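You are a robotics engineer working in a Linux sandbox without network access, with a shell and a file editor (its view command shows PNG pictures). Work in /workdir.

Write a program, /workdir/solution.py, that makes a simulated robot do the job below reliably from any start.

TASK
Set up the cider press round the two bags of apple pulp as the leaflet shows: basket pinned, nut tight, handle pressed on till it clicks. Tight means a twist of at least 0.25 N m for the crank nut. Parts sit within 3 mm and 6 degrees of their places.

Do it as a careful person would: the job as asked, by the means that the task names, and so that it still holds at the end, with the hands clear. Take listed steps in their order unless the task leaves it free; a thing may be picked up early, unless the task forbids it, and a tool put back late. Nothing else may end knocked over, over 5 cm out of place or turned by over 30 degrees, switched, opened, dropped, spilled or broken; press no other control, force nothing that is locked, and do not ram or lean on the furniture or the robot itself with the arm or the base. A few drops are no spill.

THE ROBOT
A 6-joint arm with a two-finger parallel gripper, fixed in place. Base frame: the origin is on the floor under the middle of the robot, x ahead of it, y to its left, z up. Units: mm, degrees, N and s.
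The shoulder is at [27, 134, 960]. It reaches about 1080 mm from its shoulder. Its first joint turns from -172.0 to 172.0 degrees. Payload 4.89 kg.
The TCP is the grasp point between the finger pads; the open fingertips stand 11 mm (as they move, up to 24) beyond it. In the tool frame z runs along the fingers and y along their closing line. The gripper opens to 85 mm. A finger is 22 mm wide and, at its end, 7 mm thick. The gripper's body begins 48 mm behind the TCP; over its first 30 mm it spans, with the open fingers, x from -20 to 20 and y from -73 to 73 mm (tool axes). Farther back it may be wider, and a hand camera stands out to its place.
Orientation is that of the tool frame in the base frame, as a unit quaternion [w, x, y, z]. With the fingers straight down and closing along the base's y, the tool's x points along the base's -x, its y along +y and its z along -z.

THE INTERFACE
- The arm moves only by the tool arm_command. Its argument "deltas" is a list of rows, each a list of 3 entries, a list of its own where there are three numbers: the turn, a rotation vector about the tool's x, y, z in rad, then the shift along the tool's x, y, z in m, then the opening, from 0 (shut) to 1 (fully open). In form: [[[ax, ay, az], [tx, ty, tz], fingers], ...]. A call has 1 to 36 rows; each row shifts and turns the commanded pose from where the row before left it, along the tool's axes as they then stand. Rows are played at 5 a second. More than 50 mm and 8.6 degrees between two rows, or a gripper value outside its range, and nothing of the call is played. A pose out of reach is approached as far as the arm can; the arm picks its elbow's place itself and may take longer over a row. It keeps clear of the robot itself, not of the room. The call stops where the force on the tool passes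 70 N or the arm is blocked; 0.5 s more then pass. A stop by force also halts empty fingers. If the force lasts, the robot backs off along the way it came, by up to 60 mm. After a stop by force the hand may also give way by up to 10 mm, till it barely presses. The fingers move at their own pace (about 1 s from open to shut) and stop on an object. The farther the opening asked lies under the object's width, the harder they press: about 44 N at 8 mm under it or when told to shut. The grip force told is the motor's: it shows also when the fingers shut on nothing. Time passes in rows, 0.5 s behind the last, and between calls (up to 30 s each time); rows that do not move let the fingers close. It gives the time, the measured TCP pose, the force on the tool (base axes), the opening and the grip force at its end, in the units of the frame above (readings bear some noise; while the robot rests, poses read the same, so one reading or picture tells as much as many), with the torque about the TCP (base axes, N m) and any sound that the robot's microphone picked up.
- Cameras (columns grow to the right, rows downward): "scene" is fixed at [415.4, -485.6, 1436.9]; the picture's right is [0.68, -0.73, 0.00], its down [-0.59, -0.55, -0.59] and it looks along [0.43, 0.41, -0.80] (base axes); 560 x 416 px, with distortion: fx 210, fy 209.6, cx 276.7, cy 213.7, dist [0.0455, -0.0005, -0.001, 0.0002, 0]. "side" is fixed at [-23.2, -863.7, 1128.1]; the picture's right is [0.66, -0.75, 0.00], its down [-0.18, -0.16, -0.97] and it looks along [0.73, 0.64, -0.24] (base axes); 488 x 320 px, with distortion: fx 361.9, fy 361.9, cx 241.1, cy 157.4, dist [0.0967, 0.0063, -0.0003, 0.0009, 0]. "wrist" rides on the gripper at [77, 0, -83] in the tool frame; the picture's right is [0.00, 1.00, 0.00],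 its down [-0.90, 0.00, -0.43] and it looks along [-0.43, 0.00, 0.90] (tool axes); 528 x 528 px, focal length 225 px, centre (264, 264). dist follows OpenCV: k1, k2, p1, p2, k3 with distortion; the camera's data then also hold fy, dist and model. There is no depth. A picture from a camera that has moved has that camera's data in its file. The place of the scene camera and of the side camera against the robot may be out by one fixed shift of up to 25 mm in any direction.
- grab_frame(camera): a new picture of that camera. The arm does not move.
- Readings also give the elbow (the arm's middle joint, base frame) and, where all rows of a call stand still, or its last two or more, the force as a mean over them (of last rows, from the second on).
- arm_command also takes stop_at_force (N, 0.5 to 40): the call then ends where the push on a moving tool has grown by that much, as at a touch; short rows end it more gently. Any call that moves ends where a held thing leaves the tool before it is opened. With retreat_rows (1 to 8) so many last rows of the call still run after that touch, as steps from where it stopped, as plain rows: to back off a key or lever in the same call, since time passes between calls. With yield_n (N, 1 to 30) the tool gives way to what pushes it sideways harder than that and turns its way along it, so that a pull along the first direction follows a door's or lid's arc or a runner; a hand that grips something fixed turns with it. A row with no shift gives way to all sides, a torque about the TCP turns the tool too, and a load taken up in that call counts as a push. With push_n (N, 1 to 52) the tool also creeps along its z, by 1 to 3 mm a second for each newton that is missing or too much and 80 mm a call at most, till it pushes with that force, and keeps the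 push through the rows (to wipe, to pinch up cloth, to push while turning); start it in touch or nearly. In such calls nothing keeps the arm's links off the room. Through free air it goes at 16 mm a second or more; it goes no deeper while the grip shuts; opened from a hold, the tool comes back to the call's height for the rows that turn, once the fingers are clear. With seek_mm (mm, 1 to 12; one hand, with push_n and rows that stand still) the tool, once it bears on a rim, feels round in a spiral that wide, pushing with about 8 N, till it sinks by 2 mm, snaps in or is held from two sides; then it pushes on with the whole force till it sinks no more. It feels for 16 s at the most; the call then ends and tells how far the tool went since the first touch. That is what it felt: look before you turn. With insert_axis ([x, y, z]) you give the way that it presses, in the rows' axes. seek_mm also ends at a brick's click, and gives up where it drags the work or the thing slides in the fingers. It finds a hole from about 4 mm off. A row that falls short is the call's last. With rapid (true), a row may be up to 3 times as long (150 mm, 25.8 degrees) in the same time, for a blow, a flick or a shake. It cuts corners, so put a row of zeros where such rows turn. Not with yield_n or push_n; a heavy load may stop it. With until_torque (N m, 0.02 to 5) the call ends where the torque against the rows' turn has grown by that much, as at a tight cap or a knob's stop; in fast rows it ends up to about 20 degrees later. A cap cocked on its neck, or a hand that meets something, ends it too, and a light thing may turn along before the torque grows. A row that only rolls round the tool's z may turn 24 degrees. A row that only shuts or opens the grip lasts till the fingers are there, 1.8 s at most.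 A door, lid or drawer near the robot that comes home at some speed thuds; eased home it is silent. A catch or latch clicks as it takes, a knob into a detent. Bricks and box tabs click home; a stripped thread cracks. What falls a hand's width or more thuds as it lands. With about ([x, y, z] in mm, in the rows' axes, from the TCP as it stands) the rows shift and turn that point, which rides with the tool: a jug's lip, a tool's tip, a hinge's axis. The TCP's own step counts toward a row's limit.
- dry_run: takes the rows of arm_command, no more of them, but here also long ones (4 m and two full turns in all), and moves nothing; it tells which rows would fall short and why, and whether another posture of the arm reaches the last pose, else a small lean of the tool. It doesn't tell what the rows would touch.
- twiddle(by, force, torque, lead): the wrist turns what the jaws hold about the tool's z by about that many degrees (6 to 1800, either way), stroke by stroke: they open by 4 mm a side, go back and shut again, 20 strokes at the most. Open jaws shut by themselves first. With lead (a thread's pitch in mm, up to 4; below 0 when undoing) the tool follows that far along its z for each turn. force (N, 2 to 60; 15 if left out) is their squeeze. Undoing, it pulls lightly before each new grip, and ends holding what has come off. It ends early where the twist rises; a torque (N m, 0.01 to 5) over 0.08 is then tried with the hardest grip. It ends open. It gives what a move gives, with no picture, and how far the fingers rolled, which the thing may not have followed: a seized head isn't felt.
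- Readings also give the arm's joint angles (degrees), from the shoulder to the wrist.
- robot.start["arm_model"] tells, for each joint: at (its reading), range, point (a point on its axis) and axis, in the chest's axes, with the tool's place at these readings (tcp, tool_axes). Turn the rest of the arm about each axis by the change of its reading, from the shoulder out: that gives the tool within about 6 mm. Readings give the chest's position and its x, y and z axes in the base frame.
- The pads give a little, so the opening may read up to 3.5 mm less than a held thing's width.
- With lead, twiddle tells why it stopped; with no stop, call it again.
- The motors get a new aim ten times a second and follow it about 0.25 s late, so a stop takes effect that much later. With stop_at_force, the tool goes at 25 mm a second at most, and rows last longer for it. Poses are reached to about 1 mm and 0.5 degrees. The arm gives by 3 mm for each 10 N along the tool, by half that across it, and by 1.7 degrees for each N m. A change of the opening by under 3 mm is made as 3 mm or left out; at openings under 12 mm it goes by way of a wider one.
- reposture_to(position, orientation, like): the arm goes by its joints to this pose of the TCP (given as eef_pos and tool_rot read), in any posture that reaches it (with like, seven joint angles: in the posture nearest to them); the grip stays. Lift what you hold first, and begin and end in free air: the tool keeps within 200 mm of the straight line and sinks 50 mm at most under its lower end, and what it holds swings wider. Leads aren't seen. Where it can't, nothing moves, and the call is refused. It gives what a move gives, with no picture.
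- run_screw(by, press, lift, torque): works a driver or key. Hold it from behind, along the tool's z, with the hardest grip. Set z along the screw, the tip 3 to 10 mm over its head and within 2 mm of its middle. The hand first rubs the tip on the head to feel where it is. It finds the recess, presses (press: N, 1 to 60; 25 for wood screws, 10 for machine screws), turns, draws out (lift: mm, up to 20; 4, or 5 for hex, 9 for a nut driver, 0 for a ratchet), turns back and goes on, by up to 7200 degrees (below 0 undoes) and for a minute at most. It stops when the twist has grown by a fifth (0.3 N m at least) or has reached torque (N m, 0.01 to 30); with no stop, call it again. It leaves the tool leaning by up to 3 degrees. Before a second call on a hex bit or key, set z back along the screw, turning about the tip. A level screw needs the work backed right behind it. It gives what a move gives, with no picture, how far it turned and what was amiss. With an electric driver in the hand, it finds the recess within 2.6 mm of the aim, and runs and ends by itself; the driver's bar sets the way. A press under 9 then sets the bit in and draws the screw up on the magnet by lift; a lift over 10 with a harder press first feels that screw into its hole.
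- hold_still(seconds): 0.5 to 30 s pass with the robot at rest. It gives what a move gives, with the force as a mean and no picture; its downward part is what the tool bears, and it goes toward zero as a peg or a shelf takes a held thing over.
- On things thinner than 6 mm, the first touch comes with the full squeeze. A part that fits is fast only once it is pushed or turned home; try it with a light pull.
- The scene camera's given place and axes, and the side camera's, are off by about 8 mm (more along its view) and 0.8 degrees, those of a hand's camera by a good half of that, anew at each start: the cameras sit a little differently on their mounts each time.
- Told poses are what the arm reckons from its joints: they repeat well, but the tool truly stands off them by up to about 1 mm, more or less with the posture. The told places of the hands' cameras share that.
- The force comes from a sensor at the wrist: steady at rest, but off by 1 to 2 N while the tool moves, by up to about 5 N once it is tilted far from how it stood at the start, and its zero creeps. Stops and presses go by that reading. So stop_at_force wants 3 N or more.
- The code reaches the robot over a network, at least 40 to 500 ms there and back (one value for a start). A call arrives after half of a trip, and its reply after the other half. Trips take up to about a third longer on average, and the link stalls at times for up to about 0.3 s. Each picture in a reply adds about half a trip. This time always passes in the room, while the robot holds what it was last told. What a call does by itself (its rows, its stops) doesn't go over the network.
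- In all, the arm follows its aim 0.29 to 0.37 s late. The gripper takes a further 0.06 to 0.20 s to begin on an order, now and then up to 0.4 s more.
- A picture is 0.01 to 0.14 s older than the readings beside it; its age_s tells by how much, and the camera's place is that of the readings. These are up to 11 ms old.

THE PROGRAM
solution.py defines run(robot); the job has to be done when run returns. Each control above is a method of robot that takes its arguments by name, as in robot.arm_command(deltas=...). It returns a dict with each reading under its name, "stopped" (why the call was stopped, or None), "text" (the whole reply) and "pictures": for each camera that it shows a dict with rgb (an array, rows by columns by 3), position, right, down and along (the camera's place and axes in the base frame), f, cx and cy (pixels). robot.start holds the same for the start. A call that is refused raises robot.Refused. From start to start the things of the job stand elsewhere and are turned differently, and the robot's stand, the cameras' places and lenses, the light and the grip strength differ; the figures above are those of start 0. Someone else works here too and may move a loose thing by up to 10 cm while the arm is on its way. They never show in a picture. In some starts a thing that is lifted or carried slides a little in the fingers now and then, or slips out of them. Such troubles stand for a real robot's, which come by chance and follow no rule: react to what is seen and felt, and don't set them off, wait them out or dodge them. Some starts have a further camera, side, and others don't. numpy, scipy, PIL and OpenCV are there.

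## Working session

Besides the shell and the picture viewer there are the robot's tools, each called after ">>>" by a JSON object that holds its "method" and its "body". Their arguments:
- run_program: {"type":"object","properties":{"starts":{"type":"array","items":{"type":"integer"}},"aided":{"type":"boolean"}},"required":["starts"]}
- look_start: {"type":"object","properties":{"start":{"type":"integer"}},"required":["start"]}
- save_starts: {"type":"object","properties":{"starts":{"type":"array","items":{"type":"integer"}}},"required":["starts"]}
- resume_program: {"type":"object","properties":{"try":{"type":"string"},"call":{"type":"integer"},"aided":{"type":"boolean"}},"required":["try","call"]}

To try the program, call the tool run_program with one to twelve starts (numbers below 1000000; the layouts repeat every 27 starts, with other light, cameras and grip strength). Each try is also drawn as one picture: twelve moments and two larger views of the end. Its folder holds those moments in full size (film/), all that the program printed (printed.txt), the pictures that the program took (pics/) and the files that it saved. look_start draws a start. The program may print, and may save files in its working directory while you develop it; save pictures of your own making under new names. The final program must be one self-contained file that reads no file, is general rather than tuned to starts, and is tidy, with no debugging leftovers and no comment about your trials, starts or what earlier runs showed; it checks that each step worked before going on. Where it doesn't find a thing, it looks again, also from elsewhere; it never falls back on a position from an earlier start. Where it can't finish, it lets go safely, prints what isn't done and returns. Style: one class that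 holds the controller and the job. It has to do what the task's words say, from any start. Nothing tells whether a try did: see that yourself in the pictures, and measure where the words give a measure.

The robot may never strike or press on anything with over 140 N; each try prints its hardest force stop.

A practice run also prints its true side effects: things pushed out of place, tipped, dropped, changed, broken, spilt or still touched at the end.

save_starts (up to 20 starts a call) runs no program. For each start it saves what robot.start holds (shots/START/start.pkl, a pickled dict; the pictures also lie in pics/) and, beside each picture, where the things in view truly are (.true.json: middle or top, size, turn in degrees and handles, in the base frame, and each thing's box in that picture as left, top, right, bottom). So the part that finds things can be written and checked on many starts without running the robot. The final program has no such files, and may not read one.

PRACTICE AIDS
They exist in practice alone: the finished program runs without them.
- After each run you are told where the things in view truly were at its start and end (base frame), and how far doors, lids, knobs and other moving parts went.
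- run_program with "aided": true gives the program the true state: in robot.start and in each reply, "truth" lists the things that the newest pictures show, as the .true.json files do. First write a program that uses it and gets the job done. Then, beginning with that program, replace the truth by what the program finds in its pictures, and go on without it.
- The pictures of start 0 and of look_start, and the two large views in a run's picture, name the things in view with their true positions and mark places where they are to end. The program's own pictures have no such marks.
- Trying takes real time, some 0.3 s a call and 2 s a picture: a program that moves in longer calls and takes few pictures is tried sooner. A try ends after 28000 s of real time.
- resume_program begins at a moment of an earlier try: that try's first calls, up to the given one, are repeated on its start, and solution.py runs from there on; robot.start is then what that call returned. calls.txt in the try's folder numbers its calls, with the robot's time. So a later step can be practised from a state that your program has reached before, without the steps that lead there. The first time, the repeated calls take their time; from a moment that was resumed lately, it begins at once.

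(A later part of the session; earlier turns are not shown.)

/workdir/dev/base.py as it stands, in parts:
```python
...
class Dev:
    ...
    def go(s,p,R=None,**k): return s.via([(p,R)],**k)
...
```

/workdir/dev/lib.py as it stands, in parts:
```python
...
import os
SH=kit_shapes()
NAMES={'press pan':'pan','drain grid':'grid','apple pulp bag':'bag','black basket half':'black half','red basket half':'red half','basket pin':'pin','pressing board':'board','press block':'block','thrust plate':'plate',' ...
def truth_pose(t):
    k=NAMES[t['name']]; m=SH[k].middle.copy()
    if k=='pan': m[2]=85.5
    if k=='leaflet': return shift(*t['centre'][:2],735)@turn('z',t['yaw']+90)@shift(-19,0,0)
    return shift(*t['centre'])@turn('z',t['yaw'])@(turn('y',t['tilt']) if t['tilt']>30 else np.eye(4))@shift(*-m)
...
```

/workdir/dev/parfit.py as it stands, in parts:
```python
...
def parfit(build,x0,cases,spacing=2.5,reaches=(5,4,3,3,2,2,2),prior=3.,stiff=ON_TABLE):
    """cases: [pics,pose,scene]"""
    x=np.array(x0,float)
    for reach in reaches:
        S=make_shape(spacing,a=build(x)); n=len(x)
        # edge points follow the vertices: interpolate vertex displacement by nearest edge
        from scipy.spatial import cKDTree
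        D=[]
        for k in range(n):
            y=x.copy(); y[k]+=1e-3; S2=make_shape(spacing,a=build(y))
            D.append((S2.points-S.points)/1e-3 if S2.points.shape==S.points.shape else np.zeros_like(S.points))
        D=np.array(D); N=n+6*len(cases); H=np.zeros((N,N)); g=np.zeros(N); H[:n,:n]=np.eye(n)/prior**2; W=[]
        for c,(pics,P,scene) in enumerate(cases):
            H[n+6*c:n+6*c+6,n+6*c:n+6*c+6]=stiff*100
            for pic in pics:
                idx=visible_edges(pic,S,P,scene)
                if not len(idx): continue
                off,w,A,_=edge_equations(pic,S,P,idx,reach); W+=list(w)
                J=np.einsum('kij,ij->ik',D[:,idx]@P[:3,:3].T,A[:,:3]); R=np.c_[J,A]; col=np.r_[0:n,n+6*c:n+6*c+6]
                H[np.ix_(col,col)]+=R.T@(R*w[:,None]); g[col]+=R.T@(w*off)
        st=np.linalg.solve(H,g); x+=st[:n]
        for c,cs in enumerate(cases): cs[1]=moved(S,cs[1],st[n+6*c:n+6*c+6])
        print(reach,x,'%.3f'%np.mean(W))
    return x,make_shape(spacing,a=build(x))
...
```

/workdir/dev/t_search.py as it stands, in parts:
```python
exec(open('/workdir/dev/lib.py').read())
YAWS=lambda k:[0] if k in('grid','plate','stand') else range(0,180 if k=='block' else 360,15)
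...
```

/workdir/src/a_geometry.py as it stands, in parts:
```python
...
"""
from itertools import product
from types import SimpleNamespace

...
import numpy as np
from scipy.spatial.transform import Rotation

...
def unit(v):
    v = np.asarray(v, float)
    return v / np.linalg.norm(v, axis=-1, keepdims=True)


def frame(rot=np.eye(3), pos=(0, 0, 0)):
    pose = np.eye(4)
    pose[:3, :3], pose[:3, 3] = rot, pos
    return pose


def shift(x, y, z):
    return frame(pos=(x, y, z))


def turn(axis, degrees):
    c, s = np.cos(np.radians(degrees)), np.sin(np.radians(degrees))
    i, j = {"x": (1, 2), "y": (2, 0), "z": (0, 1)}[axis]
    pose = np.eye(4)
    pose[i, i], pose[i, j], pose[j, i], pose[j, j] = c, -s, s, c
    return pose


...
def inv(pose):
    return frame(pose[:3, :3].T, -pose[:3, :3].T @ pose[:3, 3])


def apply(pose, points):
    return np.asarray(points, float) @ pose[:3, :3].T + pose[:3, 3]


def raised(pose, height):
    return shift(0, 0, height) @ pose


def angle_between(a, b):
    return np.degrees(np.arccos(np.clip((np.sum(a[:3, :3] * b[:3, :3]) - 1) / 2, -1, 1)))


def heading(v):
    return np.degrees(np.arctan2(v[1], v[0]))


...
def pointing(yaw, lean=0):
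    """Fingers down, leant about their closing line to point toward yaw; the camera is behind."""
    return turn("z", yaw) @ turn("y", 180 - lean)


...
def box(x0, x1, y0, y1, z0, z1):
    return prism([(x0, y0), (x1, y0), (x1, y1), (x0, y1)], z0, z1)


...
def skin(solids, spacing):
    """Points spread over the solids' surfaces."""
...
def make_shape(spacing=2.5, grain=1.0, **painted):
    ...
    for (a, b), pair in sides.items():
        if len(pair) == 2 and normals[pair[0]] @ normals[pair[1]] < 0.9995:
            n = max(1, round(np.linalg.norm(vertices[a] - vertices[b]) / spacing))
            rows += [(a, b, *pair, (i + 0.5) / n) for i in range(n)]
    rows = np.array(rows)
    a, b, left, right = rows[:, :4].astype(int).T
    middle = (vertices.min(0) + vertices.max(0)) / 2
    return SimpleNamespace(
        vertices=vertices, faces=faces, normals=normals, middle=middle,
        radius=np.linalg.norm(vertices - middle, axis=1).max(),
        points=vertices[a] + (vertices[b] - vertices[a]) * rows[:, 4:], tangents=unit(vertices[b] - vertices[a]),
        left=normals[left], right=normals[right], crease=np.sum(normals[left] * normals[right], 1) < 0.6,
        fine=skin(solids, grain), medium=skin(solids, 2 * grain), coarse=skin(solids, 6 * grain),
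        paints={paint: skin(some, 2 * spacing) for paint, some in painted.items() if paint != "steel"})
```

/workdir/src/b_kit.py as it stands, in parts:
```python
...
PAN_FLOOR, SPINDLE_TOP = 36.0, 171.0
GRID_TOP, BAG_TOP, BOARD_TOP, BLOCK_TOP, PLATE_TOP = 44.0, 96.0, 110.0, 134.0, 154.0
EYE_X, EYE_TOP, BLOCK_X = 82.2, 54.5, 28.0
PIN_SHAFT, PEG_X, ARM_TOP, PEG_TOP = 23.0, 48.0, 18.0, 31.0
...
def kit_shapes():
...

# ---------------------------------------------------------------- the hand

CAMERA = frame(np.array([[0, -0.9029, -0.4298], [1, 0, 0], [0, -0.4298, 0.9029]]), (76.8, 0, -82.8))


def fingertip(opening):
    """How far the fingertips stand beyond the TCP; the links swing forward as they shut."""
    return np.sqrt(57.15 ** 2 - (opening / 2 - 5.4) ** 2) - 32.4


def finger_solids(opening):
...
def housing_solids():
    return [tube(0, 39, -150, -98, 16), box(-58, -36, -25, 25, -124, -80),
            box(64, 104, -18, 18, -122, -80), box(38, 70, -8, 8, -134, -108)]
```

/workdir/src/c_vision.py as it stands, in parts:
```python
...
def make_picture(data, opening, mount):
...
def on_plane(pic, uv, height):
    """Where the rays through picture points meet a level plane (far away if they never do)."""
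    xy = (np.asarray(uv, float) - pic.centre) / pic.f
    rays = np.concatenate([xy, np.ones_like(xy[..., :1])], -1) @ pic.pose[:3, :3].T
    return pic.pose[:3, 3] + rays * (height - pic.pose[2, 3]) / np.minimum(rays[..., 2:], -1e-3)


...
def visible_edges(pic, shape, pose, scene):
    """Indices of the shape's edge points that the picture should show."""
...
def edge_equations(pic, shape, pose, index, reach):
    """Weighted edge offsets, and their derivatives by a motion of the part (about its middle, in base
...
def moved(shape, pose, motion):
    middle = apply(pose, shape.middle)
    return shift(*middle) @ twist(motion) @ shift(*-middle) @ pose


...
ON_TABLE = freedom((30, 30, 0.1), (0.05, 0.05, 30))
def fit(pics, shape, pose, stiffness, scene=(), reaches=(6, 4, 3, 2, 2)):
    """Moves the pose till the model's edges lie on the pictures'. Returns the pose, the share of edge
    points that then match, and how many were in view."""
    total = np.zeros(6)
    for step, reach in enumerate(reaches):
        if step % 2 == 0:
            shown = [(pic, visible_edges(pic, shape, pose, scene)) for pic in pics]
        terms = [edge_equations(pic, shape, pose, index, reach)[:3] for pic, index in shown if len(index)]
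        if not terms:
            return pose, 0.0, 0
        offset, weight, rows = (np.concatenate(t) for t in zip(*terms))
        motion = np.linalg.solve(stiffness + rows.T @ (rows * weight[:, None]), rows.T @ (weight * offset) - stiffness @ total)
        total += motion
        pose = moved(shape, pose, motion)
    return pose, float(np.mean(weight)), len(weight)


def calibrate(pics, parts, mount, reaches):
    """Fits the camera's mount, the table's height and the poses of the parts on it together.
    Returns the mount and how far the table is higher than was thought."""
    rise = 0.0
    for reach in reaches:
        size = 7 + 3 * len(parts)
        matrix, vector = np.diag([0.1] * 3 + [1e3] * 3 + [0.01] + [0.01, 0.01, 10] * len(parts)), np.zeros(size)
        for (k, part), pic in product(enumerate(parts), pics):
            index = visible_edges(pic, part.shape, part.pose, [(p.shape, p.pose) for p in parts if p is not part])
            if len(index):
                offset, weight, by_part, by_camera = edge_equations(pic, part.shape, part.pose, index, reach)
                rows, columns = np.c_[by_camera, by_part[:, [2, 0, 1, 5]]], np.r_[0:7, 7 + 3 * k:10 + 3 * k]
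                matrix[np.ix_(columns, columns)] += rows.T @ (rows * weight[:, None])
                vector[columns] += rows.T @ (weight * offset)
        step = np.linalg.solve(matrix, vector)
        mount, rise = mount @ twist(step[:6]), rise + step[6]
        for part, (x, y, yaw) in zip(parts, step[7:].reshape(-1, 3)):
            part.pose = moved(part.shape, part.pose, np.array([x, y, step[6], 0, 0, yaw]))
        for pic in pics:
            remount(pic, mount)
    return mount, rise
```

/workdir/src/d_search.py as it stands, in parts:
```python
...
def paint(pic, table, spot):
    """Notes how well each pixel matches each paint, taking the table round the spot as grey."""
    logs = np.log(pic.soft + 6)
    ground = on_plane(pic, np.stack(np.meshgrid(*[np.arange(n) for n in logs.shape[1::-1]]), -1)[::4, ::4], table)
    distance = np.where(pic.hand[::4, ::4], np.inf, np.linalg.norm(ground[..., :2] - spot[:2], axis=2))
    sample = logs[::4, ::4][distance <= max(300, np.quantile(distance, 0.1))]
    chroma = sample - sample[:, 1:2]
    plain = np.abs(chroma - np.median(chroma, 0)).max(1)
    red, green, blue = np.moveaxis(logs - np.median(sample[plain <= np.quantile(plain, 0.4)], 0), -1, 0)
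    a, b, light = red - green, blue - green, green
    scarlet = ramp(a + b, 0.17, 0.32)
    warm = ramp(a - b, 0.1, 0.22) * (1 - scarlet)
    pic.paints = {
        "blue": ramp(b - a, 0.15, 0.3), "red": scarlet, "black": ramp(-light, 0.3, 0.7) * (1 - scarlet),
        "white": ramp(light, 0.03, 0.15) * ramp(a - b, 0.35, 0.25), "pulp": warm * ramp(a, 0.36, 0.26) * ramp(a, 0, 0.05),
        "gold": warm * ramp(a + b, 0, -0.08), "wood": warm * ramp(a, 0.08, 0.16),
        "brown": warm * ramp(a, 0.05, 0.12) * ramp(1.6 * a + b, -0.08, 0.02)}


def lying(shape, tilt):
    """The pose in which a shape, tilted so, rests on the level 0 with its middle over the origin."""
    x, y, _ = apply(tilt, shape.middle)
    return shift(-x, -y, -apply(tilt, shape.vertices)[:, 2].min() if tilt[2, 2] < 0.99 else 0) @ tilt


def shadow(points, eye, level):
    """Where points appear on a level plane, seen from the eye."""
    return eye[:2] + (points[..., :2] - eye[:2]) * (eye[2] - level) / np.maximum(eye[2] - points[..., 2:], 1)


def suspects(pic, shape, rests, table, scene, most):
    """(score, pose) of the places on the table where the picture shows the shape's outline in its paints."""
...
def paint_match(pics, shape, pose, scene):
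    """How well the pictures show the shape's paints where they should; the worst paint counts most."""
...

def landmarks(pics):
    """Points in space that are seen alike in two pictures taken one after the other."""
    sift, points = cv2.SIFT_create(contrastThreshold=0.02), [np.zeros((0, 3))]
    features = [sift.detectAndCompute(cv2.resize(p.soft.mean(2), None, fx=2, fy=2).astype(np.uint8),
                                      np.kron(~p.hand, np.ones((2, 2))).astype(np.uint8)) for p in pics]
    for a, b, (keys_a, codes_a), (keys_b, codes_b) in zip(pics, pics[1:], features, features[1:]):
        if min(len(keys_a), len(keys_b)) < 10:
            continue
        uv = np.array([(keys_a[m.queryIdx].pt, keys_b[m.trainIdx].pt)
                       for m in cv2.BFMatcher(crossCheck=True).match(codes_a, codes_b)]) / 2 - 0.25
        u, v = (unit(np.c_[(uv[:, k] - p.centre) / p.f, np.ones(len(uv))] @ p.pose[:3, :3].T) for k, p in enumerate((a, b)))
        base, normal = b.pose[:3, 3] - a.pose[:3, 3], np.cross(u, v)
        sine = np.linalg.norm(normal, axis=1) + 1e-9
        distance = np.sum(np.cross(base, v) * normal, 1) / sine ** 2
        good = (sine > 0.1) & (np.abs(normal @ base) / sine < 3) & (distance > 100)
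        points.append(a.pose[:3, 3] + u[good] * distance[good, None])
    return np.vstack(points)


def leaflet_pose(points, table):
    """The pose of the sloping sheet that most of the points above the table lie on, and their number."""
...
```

View /workdir/tmp/s1.png

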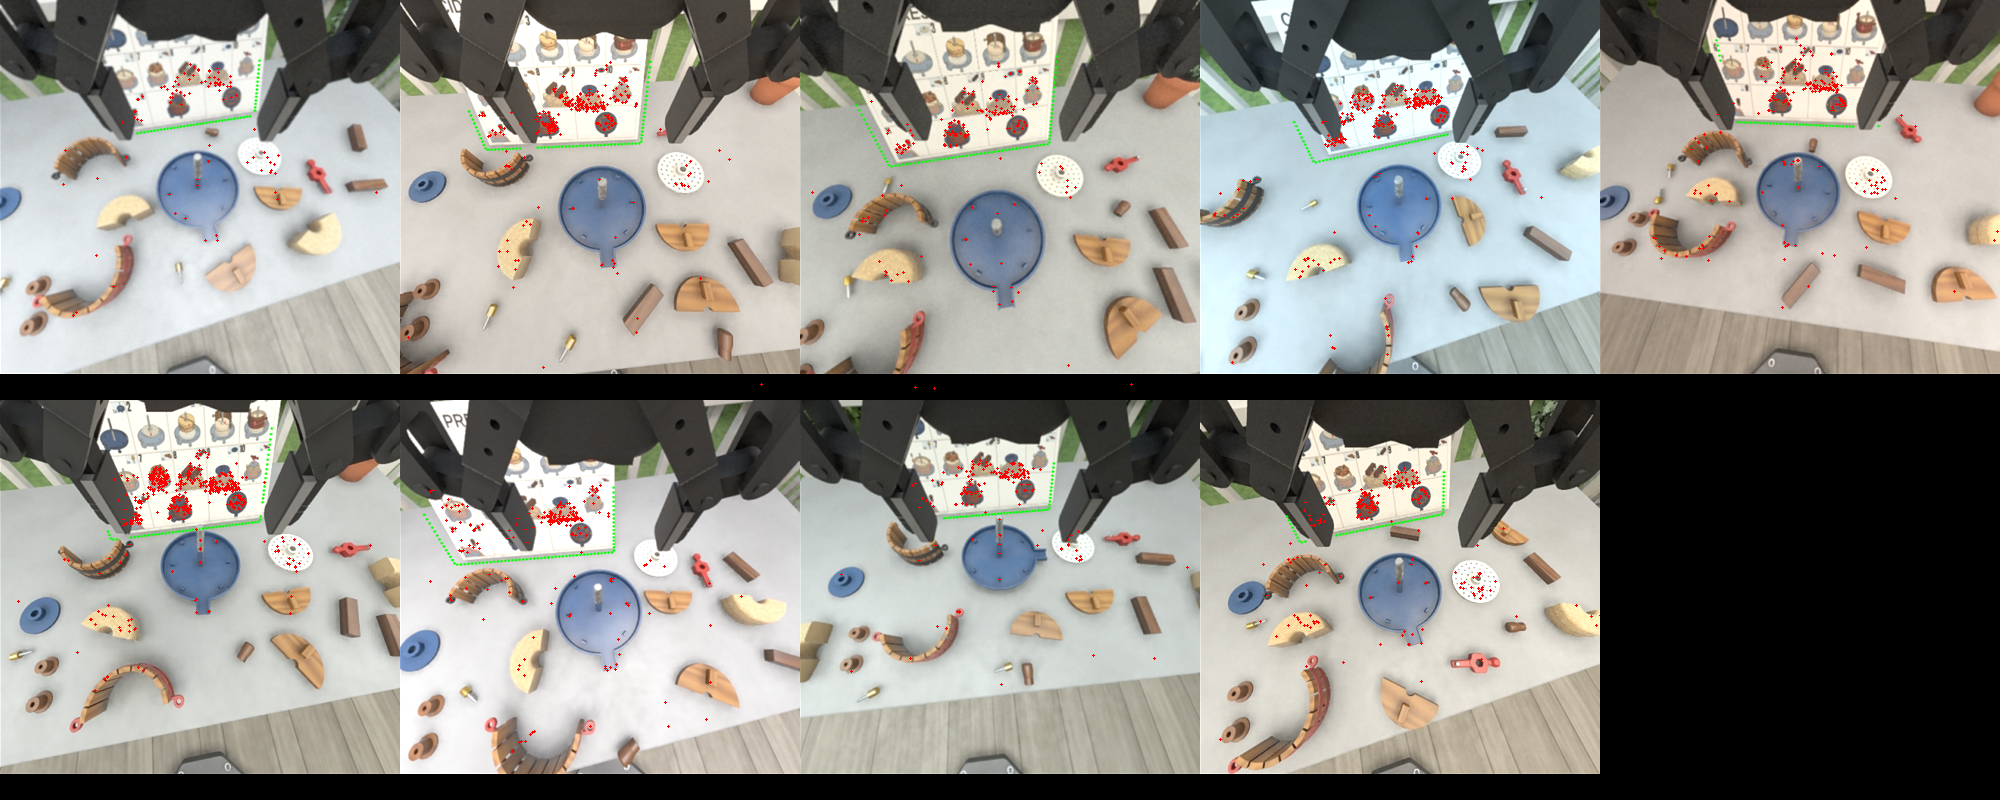

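```bash
cd /workdir && python3 - <<'E'
b=open('src/b_kit.py').read()
b=b.replace('''

# ---------------------------------------------------------------- the hand
''','''

def make_kit():
    """What is known of each kind of thing: its shape, number, symmetry, ways to lie and grips.

    A grip is the middle of the contact, the heading of the closing line, the width, how far below the
    contact the fingertips may go, and a cost."""
    def round_grips(height, width, depth, cost=0):
        return [((0, 0, height), yaw, width, depth, cost) for yaw in range(0, 180, 15)]

    staves = [(apply(turn("z", 90 + k * 19.65), (64.2, 0, z)), 90 + k * 19.65, 7.8, depth, cost + 0.08 * k * k)
              for k in range(-4, 5) for z, depth, cost in ((66, 4.5, 0.5), (63, 7.5, 0))]
    grips = {
        "grid": round_grips(16, 26, 6.5), "plate": round_grips(14.5, 29.8, 6), "black half": staves, "red half": staves,
        "pin": round_grips(31.5, 14.8, 6.5) + round_grips(34, 14.8, 6.5, 0.3), "handle": round_grips(28, 22.4, 9.5),
        "nut": [((0, 0, 11), 90, 33.8, 8, 0)], "board": [((0, 36, 23), 0, 13, 7, 0)],
        "bag": [(apply(turn("z", 6 * s), (u * s, v, 40)), 90 + 6 * s, 2 * v, 12, cost)
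                for s in (-1, 1) for u, v, cost in ((26, 27.4, 0), (30, 26.8, 0.6))],
        "block": [((0, y, z), 0, 23.6, depth, cost + abs(y) / 50)
                  for y in (0, -14, 14, -22, 22, -30, 30) for z, depth, cost in ((15, 8, 0), (20.5, 3.7, 0.8))]}
    kit = {}
    for name, shape in kit_shapes().items():
        shape.round = name in ("grid", "plate", "stand", "pin", "handle")
        tilt = {"pin": 90, "handle": 85}.get(name, 0)
        yaws = [0] if shape.round and not tilt else range(0, 180 if name == "block" else 360, 15)
        kit[name] = SimpleNamespace(
            name=name, shape=shape, grips=grips.get(name, []), count=2 if name in ("bag", "board", "block", "pin", "stand") else 1,
            rests=[turn("z", yaw) @ lying(shape, turn("y", tilt)) for yaw in yaws])
    return kit


def lying(shape, tilt):
    """The pose in which a shape, tilted so, rests on the level 0 with its middle over the origin."""
    x, y, _ = apply(tilt, shape.middle)
    return shift(-x, -y, -apply(tilt, shape.vertices)[:, 2].min() if tilt[2, 2] < 0.99 else 0) @ tilt


# ---------------------------------------------------------------- the hand
''')
open('src/b_kit.py','w').write(b)
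d=open('src/d_search.py').read()
i=d.index('def lying'); j=d.index('def shadow')
d=d[:i]+d[j:]
open('src/d_search.py','w').write(d)
c=open('src/c_vision.py').read()
c=c.replace('''    total = np.zeros(6)
    for step, reach''','''    total = np.zeros(6)
    if shape.round:
        spin = np.r_[0, 0, 0, pose[:3, 2]]
        stiffness = stiffness + 1e8 * np.outer(spin, spin)
    for step, reach''')
open('src/c_vision.py','w').write(c)
a=open('src/a_geometry.py').read()
a=a.replace("from itertools import product\n","import math\nfrom functools import lru_cache\nfrom itertools import product\n")
a=a.replace("from scipy.spatial.transform","from scipy.ndimage import maximum_filter1d\nfrom scipy.spatial.transform")
a=a.replace("normals=normals, middle=middle,","normals=normals, middle=middle, round=False,")
a=a.replace('''def heading(v):''','''def distance(a, b):
    return np.linalg.norm(a[:3, 3] - b[:3, 3])


def between(a, b, step, degrees=7):
    """Evenly spaced poses on the straight way from a to b, with b but without a."""
    n = max(1, math.ceil(distance(a, b) / step), math.ceil(angle_between(a, b) / degrees))
    spin = Rotation.from_matrix(a[:3, :3].T @ b[:3, :3]).as_rotvec()
    return [frame(a[:3, :3] @ Rotation.from_rotvec(spin * t).as_matrix(), a[:3, 3] + (b - a)[:3, 3] * t)
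            for t in np.arange(1, n + 1) / n]


def heading(v):''')
open('src/a_geometry.py','w').write(a)
d=open('src/d_search.py').read()
d=d.replace("distance = np.where(pic.hand","apart = np.where(pic.hand").replace("[distance <= max(300, np.quantile(distance, 0.1))]","[apart <= max(300, np.quantile(apart, 0.1))]")
d=d.replace("distance = np.sum(np.cross(base","depth = np.sum(np.cross(base").replace("(distance > 100)","(depth > 100)").replace("distance[good, None]","depth[good, None]")
open('src/d_search.py','w').write(d)
E
cat > src/e_reach.py <<'E'
# ---------------------------------------------------------------- reach and room

SHOULDER = np.array([60.0, 0.0, 960.0])  # where the first two axes meet
STRETCH, ROLL = 812.0, 170.0
TIGHT, NEAR, CLEAR, WIDE = 1, 5, 8, 13  # margins round things in a height map


def wrist(position, z):
    """For a TCP position and tool direction: the wrist's centre, its middle axis, the arm plane's normal,
    and how far the two long links are stretched."""
    centre = position - 242 * z
    x, y, height = centre - SHOULDER
    first = math.atan2(y, x) - math.asin(134 / max(math.hypot(x, y), 134))
    c, s = math.cos(first), math.sin(first)
    axis = np.array([-z[2] * c, -z[2] * s, z[0] * c + z[1] * s])
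    axis /= math.sqrt(axis @ axis)
    return centre, axis, np.array([-s, c, 0]), math.hypot((x - 100 * axis[0]) * c + (y - 100 * axis[1]) * s, height - 100 * axis[2])


def roll_of(tool):
    axis = wrist(tool[:3, 3], tool[:3, 2])[1]
    return math.degrees(math.atan2(axis @ tool[:3, 1], -axis @ tool[:3, 0]))


def strain(tool):
    """What a pose costs in lean and in nearness to the arm's limits; infinite where it can't be had."""
    if tool[2, 2] > -0.4:
        return np.inf
    stretch, roll = wrist(tool[:3, 3], tool[:3, 2])[3], abs(roll_of(tool))
    if not 200 < stretch < STRETCH or roll > ROLL:
        return np.inf
    return 3 * (1 + tool[2, 2]) + (max(0, stretch - 770) / 35) ** 2 + (roll / 250) ** 2 + max(0, roll - 155) / 10


def stance(tool):
    """A pose as bearing, radius, height, outward and sideways tilt, and the last joint's angle."""
    x, y, _ = tool[:3, 3] - SHOULDER
    bearing = heading((x, y))
    return np.r_[bearing, math.hypot(x, y), tool[2, 3], (turn("z", -bearing) @ tool)[:2, 2], roll_of(tool)]


def posture(bearing, radius, height, out, side, roll):
    swing = turn("z", bearing)
    position = apply(swing, (radius, 0, height)) + SHOULDER * (1, 1, 0)
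    z = apply(swing, (out, side, -math.sqrt(1 - out * out - side * side)))
    x = -wrist(position, z)[1]
    return frame(np.array([x, np.cross(z, x), z]).T, position) @ turn("z", roll)


def within_reach(way):
    """A stance, drawn in toward the robot till the arm reaches it."""
    way = np.array(way, float)
    while way[1] > 300 and wrist(*posture(*way)[:3, [3, 2]].T)[3] > STRETCH - 2:
        way[1] -= 3
    return way


@lru_cache(None)
def hand_points(opening):
    """Surface points of the fingers, as far out as they come when they shut, and of the housing."""
    pads = [box(-11, 11, s * opening / 2, s * (opening / 2 + 7), fingertip(opening) - 38, fingertip(max(0, opening - 12)) - 0.3)
            for s in (-1, 1)]
    return np.vstack([skin(pads, 2.2), skin(finger_solids(opening)[2:], 6)]), skin(housing_solids(), 9)


BALL = unit([(math.cos(a), math.sin(a), z) for a in np.arange(10) * np.pi / 5 for z in (0, -0.8)] + [(0, 0, -1)])


def arm_points(tool):
    """Points on the underside of the wrist and of the forearm's outer part."""
    centre, axis, normal, _ = wrist(tool[:3, 3], tool[:3, 2])
    fore = centre - 100 * axis - 127 * normal
    corners = np.array([centre + 80 * tool[:3, 2], centre, centre - 100 * axis, fore, fore + 0.4 * (SHOULDER - fore)])
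    along = np.linspace(0, 4, 25)
    middles = np.array([np.interp(along, range(5), c) for c in corners.T]).T
    return (middles[:, None] + 52 * BALL).reshape(-1, 3)


def height_map(scene, table):
    """The things' tops on a 1 mm grid, widened by each of the margins."""
    points = np.vstack([apply(pose, shape.fine) for shape, pose in scene])
    corner = points[:, :2].min(0) - 20
    cells = np.round(points[:, :2] - corner).astype(int)
    top, levels = np.full(cells.max(0) + 20, table, np.float32), {}
    np.maximum.at(top, tuple(cells.T), points[:, 2].astype(np.float32))
    for margin in range(1, WIDE + 1):
        top = cv2.dilate(top, cv2.getStructuringElement(cv2.MORPH_CROSS if margin % 2 else cv2.MORPH_RECT, (3, 3)))
        if margin in (TIGHT, NEAR, CLEAR, WIDE):
            levels[margin] = top
    return SimpleNamespace(corner=corner - 0.5, levels=levels, last=np.array(top.shape) - 1, efforts={})


def intrusion(heights, margin, points):
    """How far the points would have to rise to be above everything."""
    i, j = np.clip((points[:, :2] - heights.corner).astype(int), 0, heights.last).T
    return float(np.max(heights.levels[margin][i, j] - points[:, 2]))


def headroom(tool, opening, heights, load=None):
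    """How far the tool has to rise for the hand, its load (points in the tool's frame) and the arm to travel freely."""
    points = np.vstack(hand_points(round(opening)) + (() if load is None else (load,)))
    return 14 + max(intrusion(heights, CLEAR, apply(tool, points)), intrusion(heights, WIDE, arm_points(tool)) - 8)


def effort(tool, opening, heights, load=None):
    """What it costs to bring the hand straight down to a pose; infinite if it would touch something."""
    key = (opening, *np.round(tool[:3, 1:] * (30, 30, 2)).ravel())
    if key not in heights.efforts:
        heights.efforts[key] = strain(tool)
        if np.isfinite(heights.efforts[key]):
            heights.efforts[key] += crowding(tool, opening, heights)
        if np.isfinite(heights.efforts[key]):
            heights.efforts[key] += 0.3 * strain(raised(tool, max(20, headroom(tool, opening, heights, load))))
    return heights.efforts[key]


def crowding(tool, opening, heights):
    fingers, housing = (apply(tool, points) for points in hand_points(round(opening)))
    if intrusion(heights, TIGHT, fingers) > -0.3 or intrusion(heights, NEAR, housing) > -4:
        return np.inf
    arm = intrusion(heights, WIDE, arm_points(tool))
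    if arm > -3:
        return np.inf
    return (0.7 * (intrusion(heights, NEAR, fingers) > 0) + 0.3 * (intrusion(heights, WIDE, fingers) > 0)
            + 0.7 * (intrusion(heights, WIDE, housing) > -10) + 0.7 * (arm > -20))


def route(start, goal, opening, heights, load):
    """Poses from start to goal round the robot's axis, lifted over what is in the way. A load is kept low."""
    a, b = stance(start), stance(goal)
    span = np.abs(b - a) / (500 / max(a[1], b[1]), 10, np.inf, 0.035, 0.035, 4)
    way = np.linspace(a, b, int(span.max()) + 2)
    need = np.full(len(way), max(a[2], b[2]) if load is None else min(a[2], b[2]))
    for _ in range(3):
        need = np.maximum(need, [w[2] + headroom(posture(*w), opening, heights, load) for w in way])
        wide = maximum_filter1d(need, 5)
        way[:, 2] = np.minimum(np.maximum.accumulate(wide), np.maximum.accumulate(wide[::-1])[::-1])
        drawn = np.array([within_reach(w) for w in way])
        if np.array_equal(drawn, way):
            break
        way = drawn
    dense = [start]
    for pose in [posture(*w) for w in way] + [goal]:
        rise = pose[2, 3] - dense[-1][2, 3]
        corner = raised(dense[-1], rise) if rise > 0 else raised(pose, -rise)
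        if abs(rise) > 8 and np.isfinite(strain(corner)):
            dense += between(dense[-1], corner, 8, 3.5)
        dense += between(dense[-1], pose, 8, 3.5)
    poses = [start]
    for pose, beyond in zip(dense[1:], dense[2:]):
        if distance(poses[-1], beyond) > (40 if load is None else 28) or angle_between(poses[-1], beyond) > 8:
            poses.append(pose)
    return poses[1:] + [goal]


def grasps(kind, pose, table):
    """The ways to take a thing that lies so: the tool's pose in its frame, width, opening and cost."""
    own, found = height_map([(kind.shape, pose)], table), []
    for at, yaw, width, depth, cost in kind.grips:
        at, across = apply(pose, at), (pose @ turn("z", yaw))[:3, 0]
        depth = min(depth, at[2] - table - 1.4)
        if abs(across[2]) > 0.12:
            continue
        for side, lean in product((90, -90), range(-60, 61, 5)):
            tool = pointing(heading(across) + side, lean)
            tool[:3, 3] = at - tool[:3, :3] @ pad_contact(lean, depth, width)
            for spare, extra in ((14, 0), (8, 0.5)):
                fingers, housing = (apply(tool, points) for points in hand_points(round(width + spare)))
                if intrusion(own, TIGHT, fingers) < -0.3 and intrusion(own, NEAR, housing) < -4:
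                    found.append(SimpleNamespace(tool=inv(pose) @ tool, width=width, opening=width + spare, cost=cost + extra))
    return found


def pad_contact(lean, depth, width):
    """The middle of the level line across a leaning pad that lies so far above its lowest corner."""
    s, c = abs(math.sin(math.radians(lean))), math.cos(math.radians(lean))
    back, aside = (0, 11 - depth / s) if depth < 22 * s else ((depth - 22 * s) / c, -11)
    return np.array([math.copysign((11 + aside) / 2, lean), 0, fingertip(width) - (depth / c + back) / 2])
E
cat > src/f_press.py <<'E'
# ---------------------------------------------------------------- the controller and the job

SPINS = [turn("z", a) for a in range(0, 360, 15)]
FRONT = turn("z", 180)


def make_step(kind, label, place, slack=((0, 0, 0),), spins=(np.eye(4),)):
    """A line of the leaflet: a place in the pan's frame, and offsets at which the part may be let go."""
    return SimpleNamespace(kind=kind, label=label, place=place, slack=slack, spins=spins, thing=None)


def leaflet_steps():
    bag_slack = [(0, y, 0) for y in (0, 3, 6, 9, 12)]
    pin_slack = [(0, 0, z) for z in (1, 4, 7, 10)]
    pin_height = PAN_FLOOR + EYE_TOP - PIN_SHAFT
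    return [
        make_step("grid", "drain grid", shift(0, 0, PAN_FLOOR), [(0, 0, z) for z in (0, 4, 8, 12)], SPINS),
        make_step("bag", "back bag", shift(0, 0, GRID_TOP), bag_slack),
        make_step("bag", "front bag", shift(0, 0, GRID_TOP) @ FRONT, bag_slack),
        make_step("black half", "black basket half", shift(0, 0, PAN_FLOOR)),
        make_step("red half", "red basket half", shift(0, 0, PAN_FLOOR) @ FRONT),
        make_step("pin", "left pin", shift(-EYE_X, 0, pin_height), pin_slack, SPINS),
        make_step("pin", "right pin", shift(EYE_X, 0, pin_height), pin_slack, SPINS),
        make_step("board", "back board", shift(0, 0, BAG_TOP)),
        make_step("board", "front board", shift(0, 0, BAG_TOP) @ FRONT),
        make_step("block", "left block", shift(-BLOCK_X, 0, BOARD_TOP), spins=SPINS[::12]),
        make_step("block", "right block", shift(BLOCK_X, 0, BOARD_TOP), spins=SPINS[::12]),
        make_step("plate", "thrust plate", shift(0, 0, BLOCK_TOP), spins=SPINS),
        make_step("nut", "crank nut", shift(0, 0, SPINDLE_TOP - 2), spins=SPINS),
        make_step("handle", "crank handle", shift(PEG_X, 0, ARM_TOP), [(0, 0, 4)], SPINS)]


class CiderPress:
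    """Drives the arm, keeps track of the things on the table, and works through the leaflet."""

    class Unfinished(Exception):
        """A step can't be done."""

    def __init__(self, robot):
        self.robot, self.kit, self.steps = robot, make_kit(), leaflet_steps()
        self.read(robot.start)
        self.aim, self.jaws = self.tool, 85.0
        self.mount, self.table, self.area = np.eye(4), None, None
        self.things, self.pan, self.held, self.maps = [], None, None, {}

    # ------------------------------------------------------------ moving

    def read(self, reply):
        w, x, y, z = reply["tool_rot"]
        self.reply, self.tool = reply, frame(Rotation.from_quat([x, y, z, w]).as_matrix(), reply["eef_pos"])

    def play(self, poses, **options):
        """Runs through the poses; tells whether the arm got to the last without a stop."""
        for first in range(0, len(poses), 36):
            rows = []
            for pose in poses[first:first + 36]:
                step, self.aim = inv(self.aim) @ pose, pose
                rows.append([Rotation.from_matrix(step[:3, :3]).as_rotvec().tolist(), (step[:3, 3] / 1000).tolist(), self.jaws / 85])
            self.read(self.robot.arm_command(deltas=rows, **options))
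            if self.reply["stopped"]:
                self.aim = self.tool
                return False
        return True

    def set_jaws(self, opening):
        self.jaws = float(np.clip(opening, 0, 85))
        self.play([self.aim])

    def glide(self, goal, step=20):
        """A straight move through free air, corrected once if it ends off its goal."""
        return self.play(between(self.aim, goal, step) + [goal]) and self.settle()

    def settle(self):
        goal = self.aim
        if distance(self.tool, goal) < 1.2 and angle_between(self.tool, goal) < 0.8:
            return True
        self.aim = self.tool
        return self.play(between(self.aim, goal, 10) + [goal])

    def feel(self, goal, force, slow=6):
        """A straight move that ends at a touch and creeps over its last mm; tells whether nothing was touched."""
        poses = between(self.aim, goal, 1.2, 1)
        fast = max(0, len(poses) - round(slow / 1.2))
        return self.play(poses[:fast][::-4][::-1] + poses[fast:], stop_at_force=force)

    def travel(self, goal):
        return self.play(route(self.aim, goal, self.jaws, self.heights(self.held), self.load()) + [goal]) and self.settle()

    def above(self, tool, least):
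        """The pose over the tool's from which it can travel."""
        rise = max(least, headroom(tool, self.jaws, self.heights(self.held), self.load()))
        return posture(*within_reach(stance(raised(tool, rise))))

    # ------------------------------------------------------------ what is where

    def scene(self, *without):
        return [(t.kind.shape, t.pose) for t in self.things if t.pose is not None and all(t is not w for w in without)]

    def heights(self, without=None):
        scene = self.scene(without)
        key = b"".join(pose.tobytes() for _, pose in scene)
        if key not in self.maps:
            self.maps = dict(list(self.maps.items())[-1:])
            self.maps[key] = height_map(scene, self.table)
        return self.maps[key]

    def load(self):
        return None if self.held is None else apply(self.held.in_hand, self.held.kind.shape.coarse)

    def add(self, name, pose=None):
        self.things.append(SimpleNamespace(kind=self.kit[name], pose=pose, step=None, in_hand=None))
        return self.things[-1]

    def look(self):
        pic = make_picture(self.robot.grab_frame(camera="wrist")["pictures"]["wrist"], self.reply["opening"], self.mount)
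        self.tool = pic.told @ inv(CAMERA)
        if self.held is not None:
            self.held.pose = self.tool @ self.held.in_hand
        return pic

    def view(self, bearing, radius, height, yaw=0, lean=0):
        """Takes a picture from high over the table."""
        tool = shift(*SHOULDER[:2], height) @ turn("z", bearing) @ shift(radius, 0, 0) @ pointing(yaw, lean)
        goal = posture(*within_reach(stance(tool)))
        heights = self.heights() if self.things else height_map([(self.kit["pin"].shape, np.eye(4))], 0)
        self.play(route(self.aim, goal, self.jaws, heights, None) + [goal])
        return self.look()

    def find_pan(self):
        """Looks round for the pan; its size in the picture tells the table's height."""
        kind, best = self.kit["pan"], (0, None)
        bearing, _, height = stance(self.tool)[:3]
        side = 1 if bearing > 0 else -1
        for bearing in side * np.array([40, 0, -40, -80, 80, 20, -20]):
            pic = self.view(bearing, 600, max(height, 1130))
            paint(pic, 0, on_plane(pic, pic.centre, 0))
            for level in range(560, 940, 25):
                best = max([best] + suspects(pic, kind.shape, kind.rests, level, [], 2), key=lambda guess: guess[0])
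            if best[0] > 1.2:
                break
        if best[0] < 0.9:
            raise self.Unfinished("the press pan isn't to be seen")
        self.pan, self.table = self.add("pan", best[1]), best[1][2, 3]

    def recalibrate(self, pics, reaches):
        parts = [t for t in self.things if t.pose is not None and t.kind.name != "leaflet"]
        self.mount, rise = calibrate(pics, parts, self.mount, reaches)
        self.table += rise

    def survey(self):
        """Finds the pan, the leaflet and every part, and calibrates the camera on them."""
        self.find_pan()
        bearing, radius = stance(frame(pointing(0)[:3, :3], self.pan.pose[:3, 3]))[:2]
        side = 1 if stance(self.tool)[0] > bearing else -1
        near, far, height = max(420, radius - 230), radius + 20, self.table + 340
        ring = [(40, near, 0, 0), (14, near, 0, 0), (-14, near, 0, 0), (-40, near, 0, 0), (-42, far, 0, 0), (-21, far, 40, 0),
                (-8, radius - 110, 10, 28), (8, radius - 110, -10, 28), (21, far, -40, 0), (42, far, 0, 0)]
        pics = [self.view(bearing + side * swing, reach, height, side * yaw, lean) for swing, reach, yaw, lean in ring]
        self.recalibrate(pics, (16, 16, 16, 12, 12, 12, 8, 8, 8, 6, 6, 6, 4, 4, 3))
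        points = landmarks(pics[3:])
        count, pose = leaflet_pose(points[np.linalg.norm(points - self.pan.pose[:3, 3], axis=1) < 600], self.table)
        if count > 30:
            self.add("leaflet", pose)
        for name, kind in list(self.kit.items())[2:]:
            for _ in range(kind.count):
                self.add(name)
        self.search(pics, ("black half", "grid", "bag", "board", "plate", "nut"))
        self.recalibrate(pics, (6, 6, 4, 4, 3, 3))
        self.search(pics, self.kit)
        for yaw, lean in ((-110, -5), (-55, 20), (0, -15), (55, 20), (110, -5)):
            tool = pointing(bearing - side * yaw, lean)
            tool[:3, 3] = apply(self.pan.pose, (0, 0, 50)) - apply(tool @ CAMERA, (0, -20, 240))
            if np.isfinite(strain(tool)):
                self.travel(self.above(tool, 0))
                pics.append(self.look())
        self.recalibrate(pics, (4, 4, 3, 3, 2, 2))
        outline = np.vstack([apply(pose, shape.vertices)[:, :2] for shape, pose in self.scene()])
        self.area = cv2.convexHull(outline.astype(np.float32))

    def search(self, pics, names):
        """Looks in the pictures for the things of these kinds whose places aren't known."""
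        for pic in pics:
            paint(pic, self.table, self.pan.pose[:3, 3])
        for name in names:
            lost = [t for t in self.things if t.kind.name == name and t.pose is None]
            if not lost:
                continue
            kind, scene = self.kit[name], self.scene()
            guesses = [g for pic in pics for g in suspects(pic, kind.shape, kind.rests, self.table, scene, len(lost) + 3)]
            tried, found = [], []
            for _, guess in sorted(guesses, key=lambda g: -g[0]):
                if len(tried) < 4 * len(lost) + 5 and all(gap(kind.shape, guess, other) > 5 for other in tried):
                    tried.append(guess)
                    pose, quality, _ = fit(pics, kind.shape, guess, ON_TABLE, scene, (8, 6, 6, 4, 3, 3))
                    found.append((quality * paint_match(pics, kind.shape, pose, scene), pose))
            for merit, pose in sorted(found, key=lambda f: -f[0]):
                if lost and merit > 0.33 and not overlaps(kind.shape, pose, self.scene()):
                    lost[0].merit = merit
                    lost.pop(0).pose = pose

    # ------------------------------------------------------------ planning

    def place_of(self, step):
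        """Where a step's part belongs now, in the base frame."""
        if step.kind == "handle":
            return self.steps[-2].thing.pose @ step.place
        place = self.pan.pose @ step.place
        if step.kind == "pin":
            eyes = [apply(inv(self.pan.pose) @ s.thing.pose, [(x, 0, 0) for x in (-EYE_X, EYE_X)]) for s in self.steps[3:5]]
            eye = np.mean([pair[np.argmax(pair[:, 0] * step.place[0, 3])] for pair in eyes], 0)
            place = self.pan.pose @ shift(*eye[:2], step.place[2, 3])
        return place

    def landings(self, step):
        """(cost, pose relative to the place) of the ways in which a step's part may be let go."""
        return [(np.linalg.norm(offset) / 8, shift(*offset) @ spin) for offset in step.slack for spin in step.spins]

    def best_landing(self, thing, in_hand, width, place, landings):
        heights, load, best = self.heights(thing), apply(in_hand, thing.kind.shape.coarse), (np.inf, None)
        back = inv(in_hand)
        for cost, landing in landings:
            if cost < best[0]:
                tool = place @ landing @ back
                if thing.kind.name == "nut" and len(landings) > 1:
                    cost += np.inf if tool[2, 2] > -0.99 else abs(roll_of(tool) + 140) / 200
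                cost += effort(tool, max(14, width + 6), heights, load)
                if cost < best[0]:
                    best = (cost, landing)
        return best

    def best_grasp(self, thing, pose, options, place, landings, limit=np.inf):
        """The cheapest of the grasps that takes the thing from the pose to the place."""
        heights, best = self.heights(thing), (limit, None)
        for cost, grasp in sorted(((g.cost + strain(pose @ g.tool), g) for g in options), key=lambda option: option[0]):
            if cost >= best[0]:
                break
            cost = grasp.cost + effort(pose @ grasp.tool, grasp.opening, heights)
            if cost < best[0]:
                cost += self.best_landing(thing, inv(grasp.tool), grasp.width, place, landings)[0]
                if cost < best[0]:
                    best = (cost, grasp)
        return best

    def free_spots(self, thing):
        """Roomy spots on the table, handy for the arm, best first."""
        heights, radius = self.heights(thing), thing.kind.shape.radius
        room = cv2.distanceTransform((heights.levels[TIGHT] < self.table + 1).astype(np.uint8), cv2.DIST_L2, 5)
        spots = []
        for i, j in product(*[range(0, n, 12) for n in room.shape]):
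            spot = heights.corner + (i, j)
            if room[i, j] > radius + 10 and cv2.pointPolygonTest(self.area, tuple(spot), True) > 0.7 * radius + 5:
                reach, carry = np.linalg.norm(spot - SHOULDER[:2]), np.linalg.norm(spot - thing.pose[:2, 3])
                spots.append((abs(reach - 620) / 100 + carry / 400 - min(room[i, j] - radius, 80) / 30, spot))
        chosen = []
        for _, spot in sorted(spots, key=lambda s: s[0]):
            if len(chosen) < 10 and all(np.linalg.norm(spot - other) > 60 for other in chosen):
                chosen.append(spot)
        return chosen

    def plan(self, thing, step):
        """(cost, grasp, stopover): a grasp that brings the thing to its place, or else to a stopover
        on the table from where another grasp can."""
        place, landings, options = self.place_of(step), self.landings(step), grasps(thing.kind, thing.pose, self.table)
        best = (*self.best_grasp(thing, thing.pose, options, place, landings), None)
        rest = shift(0, 0, self.table) @ thing.kind.rests[0]
        second = grasps(thing.kind, rest, self.table)
        for grasp in second:
            grasp.cost += self.best_landing(thing, inv(grasp.tool), grasp.width, place, landings)[0]
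        floor = min((g.cost + 3 * (1 + (rest @ g.tool)[2, 2]) for g in second), default=np.inf) + STOPOVER
        if floor >= best[0]:
            return best
        second, heights = [g for g in second if np.isfinite(g.cost)], self.heights(thing)
        spins = [(0, spin) for spin in (SPINS if len(thing.kind.rests) == 1 else SPINS[:1])]
        for spot, rest in product(self.free_spots(thing), thing.kind.rests[::2]):
            stop = shift(*spot, self.table) @ rest
            onward = STOPOVER + min(g.cost + effort(stop @ g.tool, g.opening, heights) for g in second)
            if onward < best[0]:
                cost, grasp = self.best_grasp(thing, thing.pose, options, stop, spins, best[0] - onward)
                if grasp is not None:
                    best = (cost + onward, grasp, stop)
        return best
E
python3 - <<'E'
s=open('/workdir/src/f_press.py').read()
s=s.replace('FRONT = turn("z", 180)\n','FRONT = turn("z", 180)\nSTOPOVER = 2.5  # what it costs to put a part down on the way and take it anew\n')
open('/workdir/src/f_press.py','w').write(s)
d=open('/workdir/src/d_search.py').read()
d=d.replace('''def landmarks(pics):''','''def gap(shape, a, b):
    """How far apart two poses of a shape put its outermost points."""
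    if shape.round:
        ends = [(0, 0, 0), (0, 0, 2 * max(shape.middle[2], shape.radius / 2))]
        return np.linalg.norm(apply(a, ends) - apply(b, ends), axis=1).max()
    return np.linalg.norm(apply(a, shape.vertices) - apply(b, shape.vertices), axis=1).max()


def overlaps(shape, pose, scene):
    """Whether a shape at this pose would share its room with another thing."""
    points = apply(pose, shape.coarse)
    near = [apply(p, s.medium) for s, p in scene
            if np.linalg.norm(apply(p, s.middle) - apply(pose, shape.middle)) < s.radius + shape.radius]
    return bool(near) and np.mean(cKDTree(np.vstack(near)).query(points)[0] < 3) > 0.2


def landmarks(pics):''')
open('/workdir/src/d_search.py','w').write(d)
a=open('/workdir/src/a_geometry.py').read()
a=a.replace("from scipy.spatial.transform","from scipy.spatial import cKDTree\nfrom scipy.spatial.transform")
open('/workdir/src/a_geometry.py','w').write(a)
c=open('/workdir/src/c_vision.py').read()
c=c.replace("visible_edges(pic, part.shape, part.pose, [(p.shape, p.pose) for","visible_edges(pic, part.kind.shape, part.pose, [(p.kind.shape, p.pose) for").replace("edge_equations(pic, part.shape,","edge_equations(pic, part.kind.shape,").replace("moved(part.shape, part.pose","moved(part.kind.shape, part.pose")
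open('/workdir/src/c_vision.py','w').write(c)
l=open('/workdir/dev/lib.py').read()
l=l.replace("SH=kit_shapes()","KIT=make_kit(); SH={k:v.shape for k,v in KIT.items()}\nmake_kit=lambda:KIT")
open('/workdir/dev/lib.py','w').write(l)
E
cat > dev/t_plan.py <<'E'
exec(open('/workdir/dev/lib.py').read())
import json
def world(s):
    st=pickle.load(open(f'shots/{s}/start.pkl','rb')); th={}
    for f in glob.glob(f'shots/{s}/pics/*.true.json'):
        j=json.load(open(f)); j=j if isinstance(j,list) else j.get('things',j)
        for t in j: th[(t['name'],tuple(t['centre']))]=t
    c=CiderPress(SimpleNamespace(start=st)); c.table=735.
    for t in th.values():
        k=NAMES[t['name']]; P=truth_pose(t)
        if k in('pin','handle'): P=shift(*t['centre'][:2],735)@turn('z',t['yaw'])@KIT[k].rests[0]
        else: P[2,3]=735
        x=c.add(k,P)
        if k=='pan': c.pan=x
    b=45*round(heading(c.pan.pose[:2,3])/45)
    c.add('leaflet',shift(*c.pan.pose[:3,3])@turn('z',b)@shift(190,0,0))
    c.area=cv2.convexHull(np.vstack([apply(p,S.vertices)[:,:2] for S,p in c.scene()]).astype(np.float32))
    return c
def lean(T): return round(np.degrees(np.arccos(-T[2,2]))*(1 if T[2,0]<0 else -1))
if __name__=='__main__':
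  for s in map(int,sys.argv[1:]):
    c=world(s); line=f'{s}:'; t0=time.time()
    for step in c.steps:
        for k in range(2):
            pl=[(c.plan(t,step),t) for t in c.things if t.kind.name==step.kind and t.step is None]
            (cost,g,stop),t=min(pl,key=lambda p:p[0][0])
            if g is None: line+=f' {step.kind}:FAIL'; break
            if stop is None:
                cc,L=c.best_landing(t,inv(g.tool),g.width,c.place_of(step),c.landings(step))
                line+=f' {step.kind[:5]}:{cost:.1f}({lean(t.pose@g.tool)},{lean(c.place_of(step)@L@g.tool)}'+(f',+{np.linalg.norm(L[:3,3]):.0f})' if L[:3,3].any() else ')'); break
            line+=f' S({lean(t.pose@g.tool)})'; t.pose=stop
        t.step=step; step.thing=t; t.pose=c.place_of(step)
        if step.kind=='nut': t.pose=c.pan.pose@shift(0,0,154)
    print(line,'%.0fs'%(time.time()-t0),flush=True)
E
export OMP_NUM_THREADS=1 OPENBLAS_NUM_THREADS=1; timeout 550 python3 dev/t_plan.py 0 1 2 > tmp/o1 2>&1 & timeout 550 python3 dev/t_plan.py 19 23 7 > tmp/o2 2>&1; wait; cat tmp/o1 tmp/o2
```

```text
0: grid:2.5(-30,-30,+8) bag:0.6(-10,-10) bag:2.3(-5,-5,+9) black:1.3(10,10) red h:0.9(0,0) pin:3.3(-55,35,+4) pin:3.6(40,-50,+1) board:0.4(-5,-5) board:0.1(5,5) block:1.8(0,0) block:3.2(35,35) plate:0.3(0,0) nut:0.4(0,0) handle:FAIL 16s
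1: grid:2.5(-30,-30,+8) bag:0.5(-10,-10) bag:2.3(-5,-5,+9) black:1.0(0,0) red h:1.0(0,0) pin:3.2(-50,40,+4) pin:3.5(-55,35,+4) board:0.1(-5,-5) board:0.1(5,5) block:1.7(10,10) block:1.8(0,0) plate:0.3(5,5) nut:FAIL handl:2.6(40,-45,+4) 16s
2: grid:2.4(-30,-30,+8) bag:0.7(-10,-10) bag:2.4(-5,-5,+9) black:1.0(0,0) red h:1.0(0,0) pin:3.4(-55,35,+4) pin:4.0(25,-65,+4) board:0.1(-5,-5) board:0.1(5,5) block:1.7(0,0) block:1.8(0,0) plate:0.3(0,0) nut:0.5(5,5) handl:2.6(40,-45,+4) 15s
19: grid:3.7(40,40) bag:FAIL bag:2.7(15,15,+9) black:1.7(20,20) red h:1.1(0,0) pin:3.3(-55,35,+4) pin:3.6(40,-50,+1) board:1.4(15,15) board:0.2(10,10) block:1.7(0,0) block:5.6(45,45) plate:0.4(5,5) S(45) nut:0.8(5,5) handl:2.7(-45,40,+4) 32s
23: grid:2.3(-30,-30,+8) bag:0.6(-10,-10) bag:2.3(-5,-5,+9) black half:FAIL red h:1.0(0,0) pin:3.5(-50,40,+4) pin:FAIL board:0.1(-5,-5) board:0.1(5,5) block:1.7(0,0) block:1.8(0,0) plate:0.3(0,0) nut:0.4(0,0) handl:2.7(-35,50,+4) 28s
7: grid:2.6(45,45) bag:0.6(15,15) bag:2.4(15,15,+9) black:0.9(5,5) red h:0.9(0,0) pin:3.1(-50,40,+4) pin:FAIL board:0.2(5,5) board:0.2(-5,-5) block:1.9(0,0) block:4.9(25,25) plate:0.3(5,5) nut:FAIL handl:2.8(40,-45,+4) 20s
```

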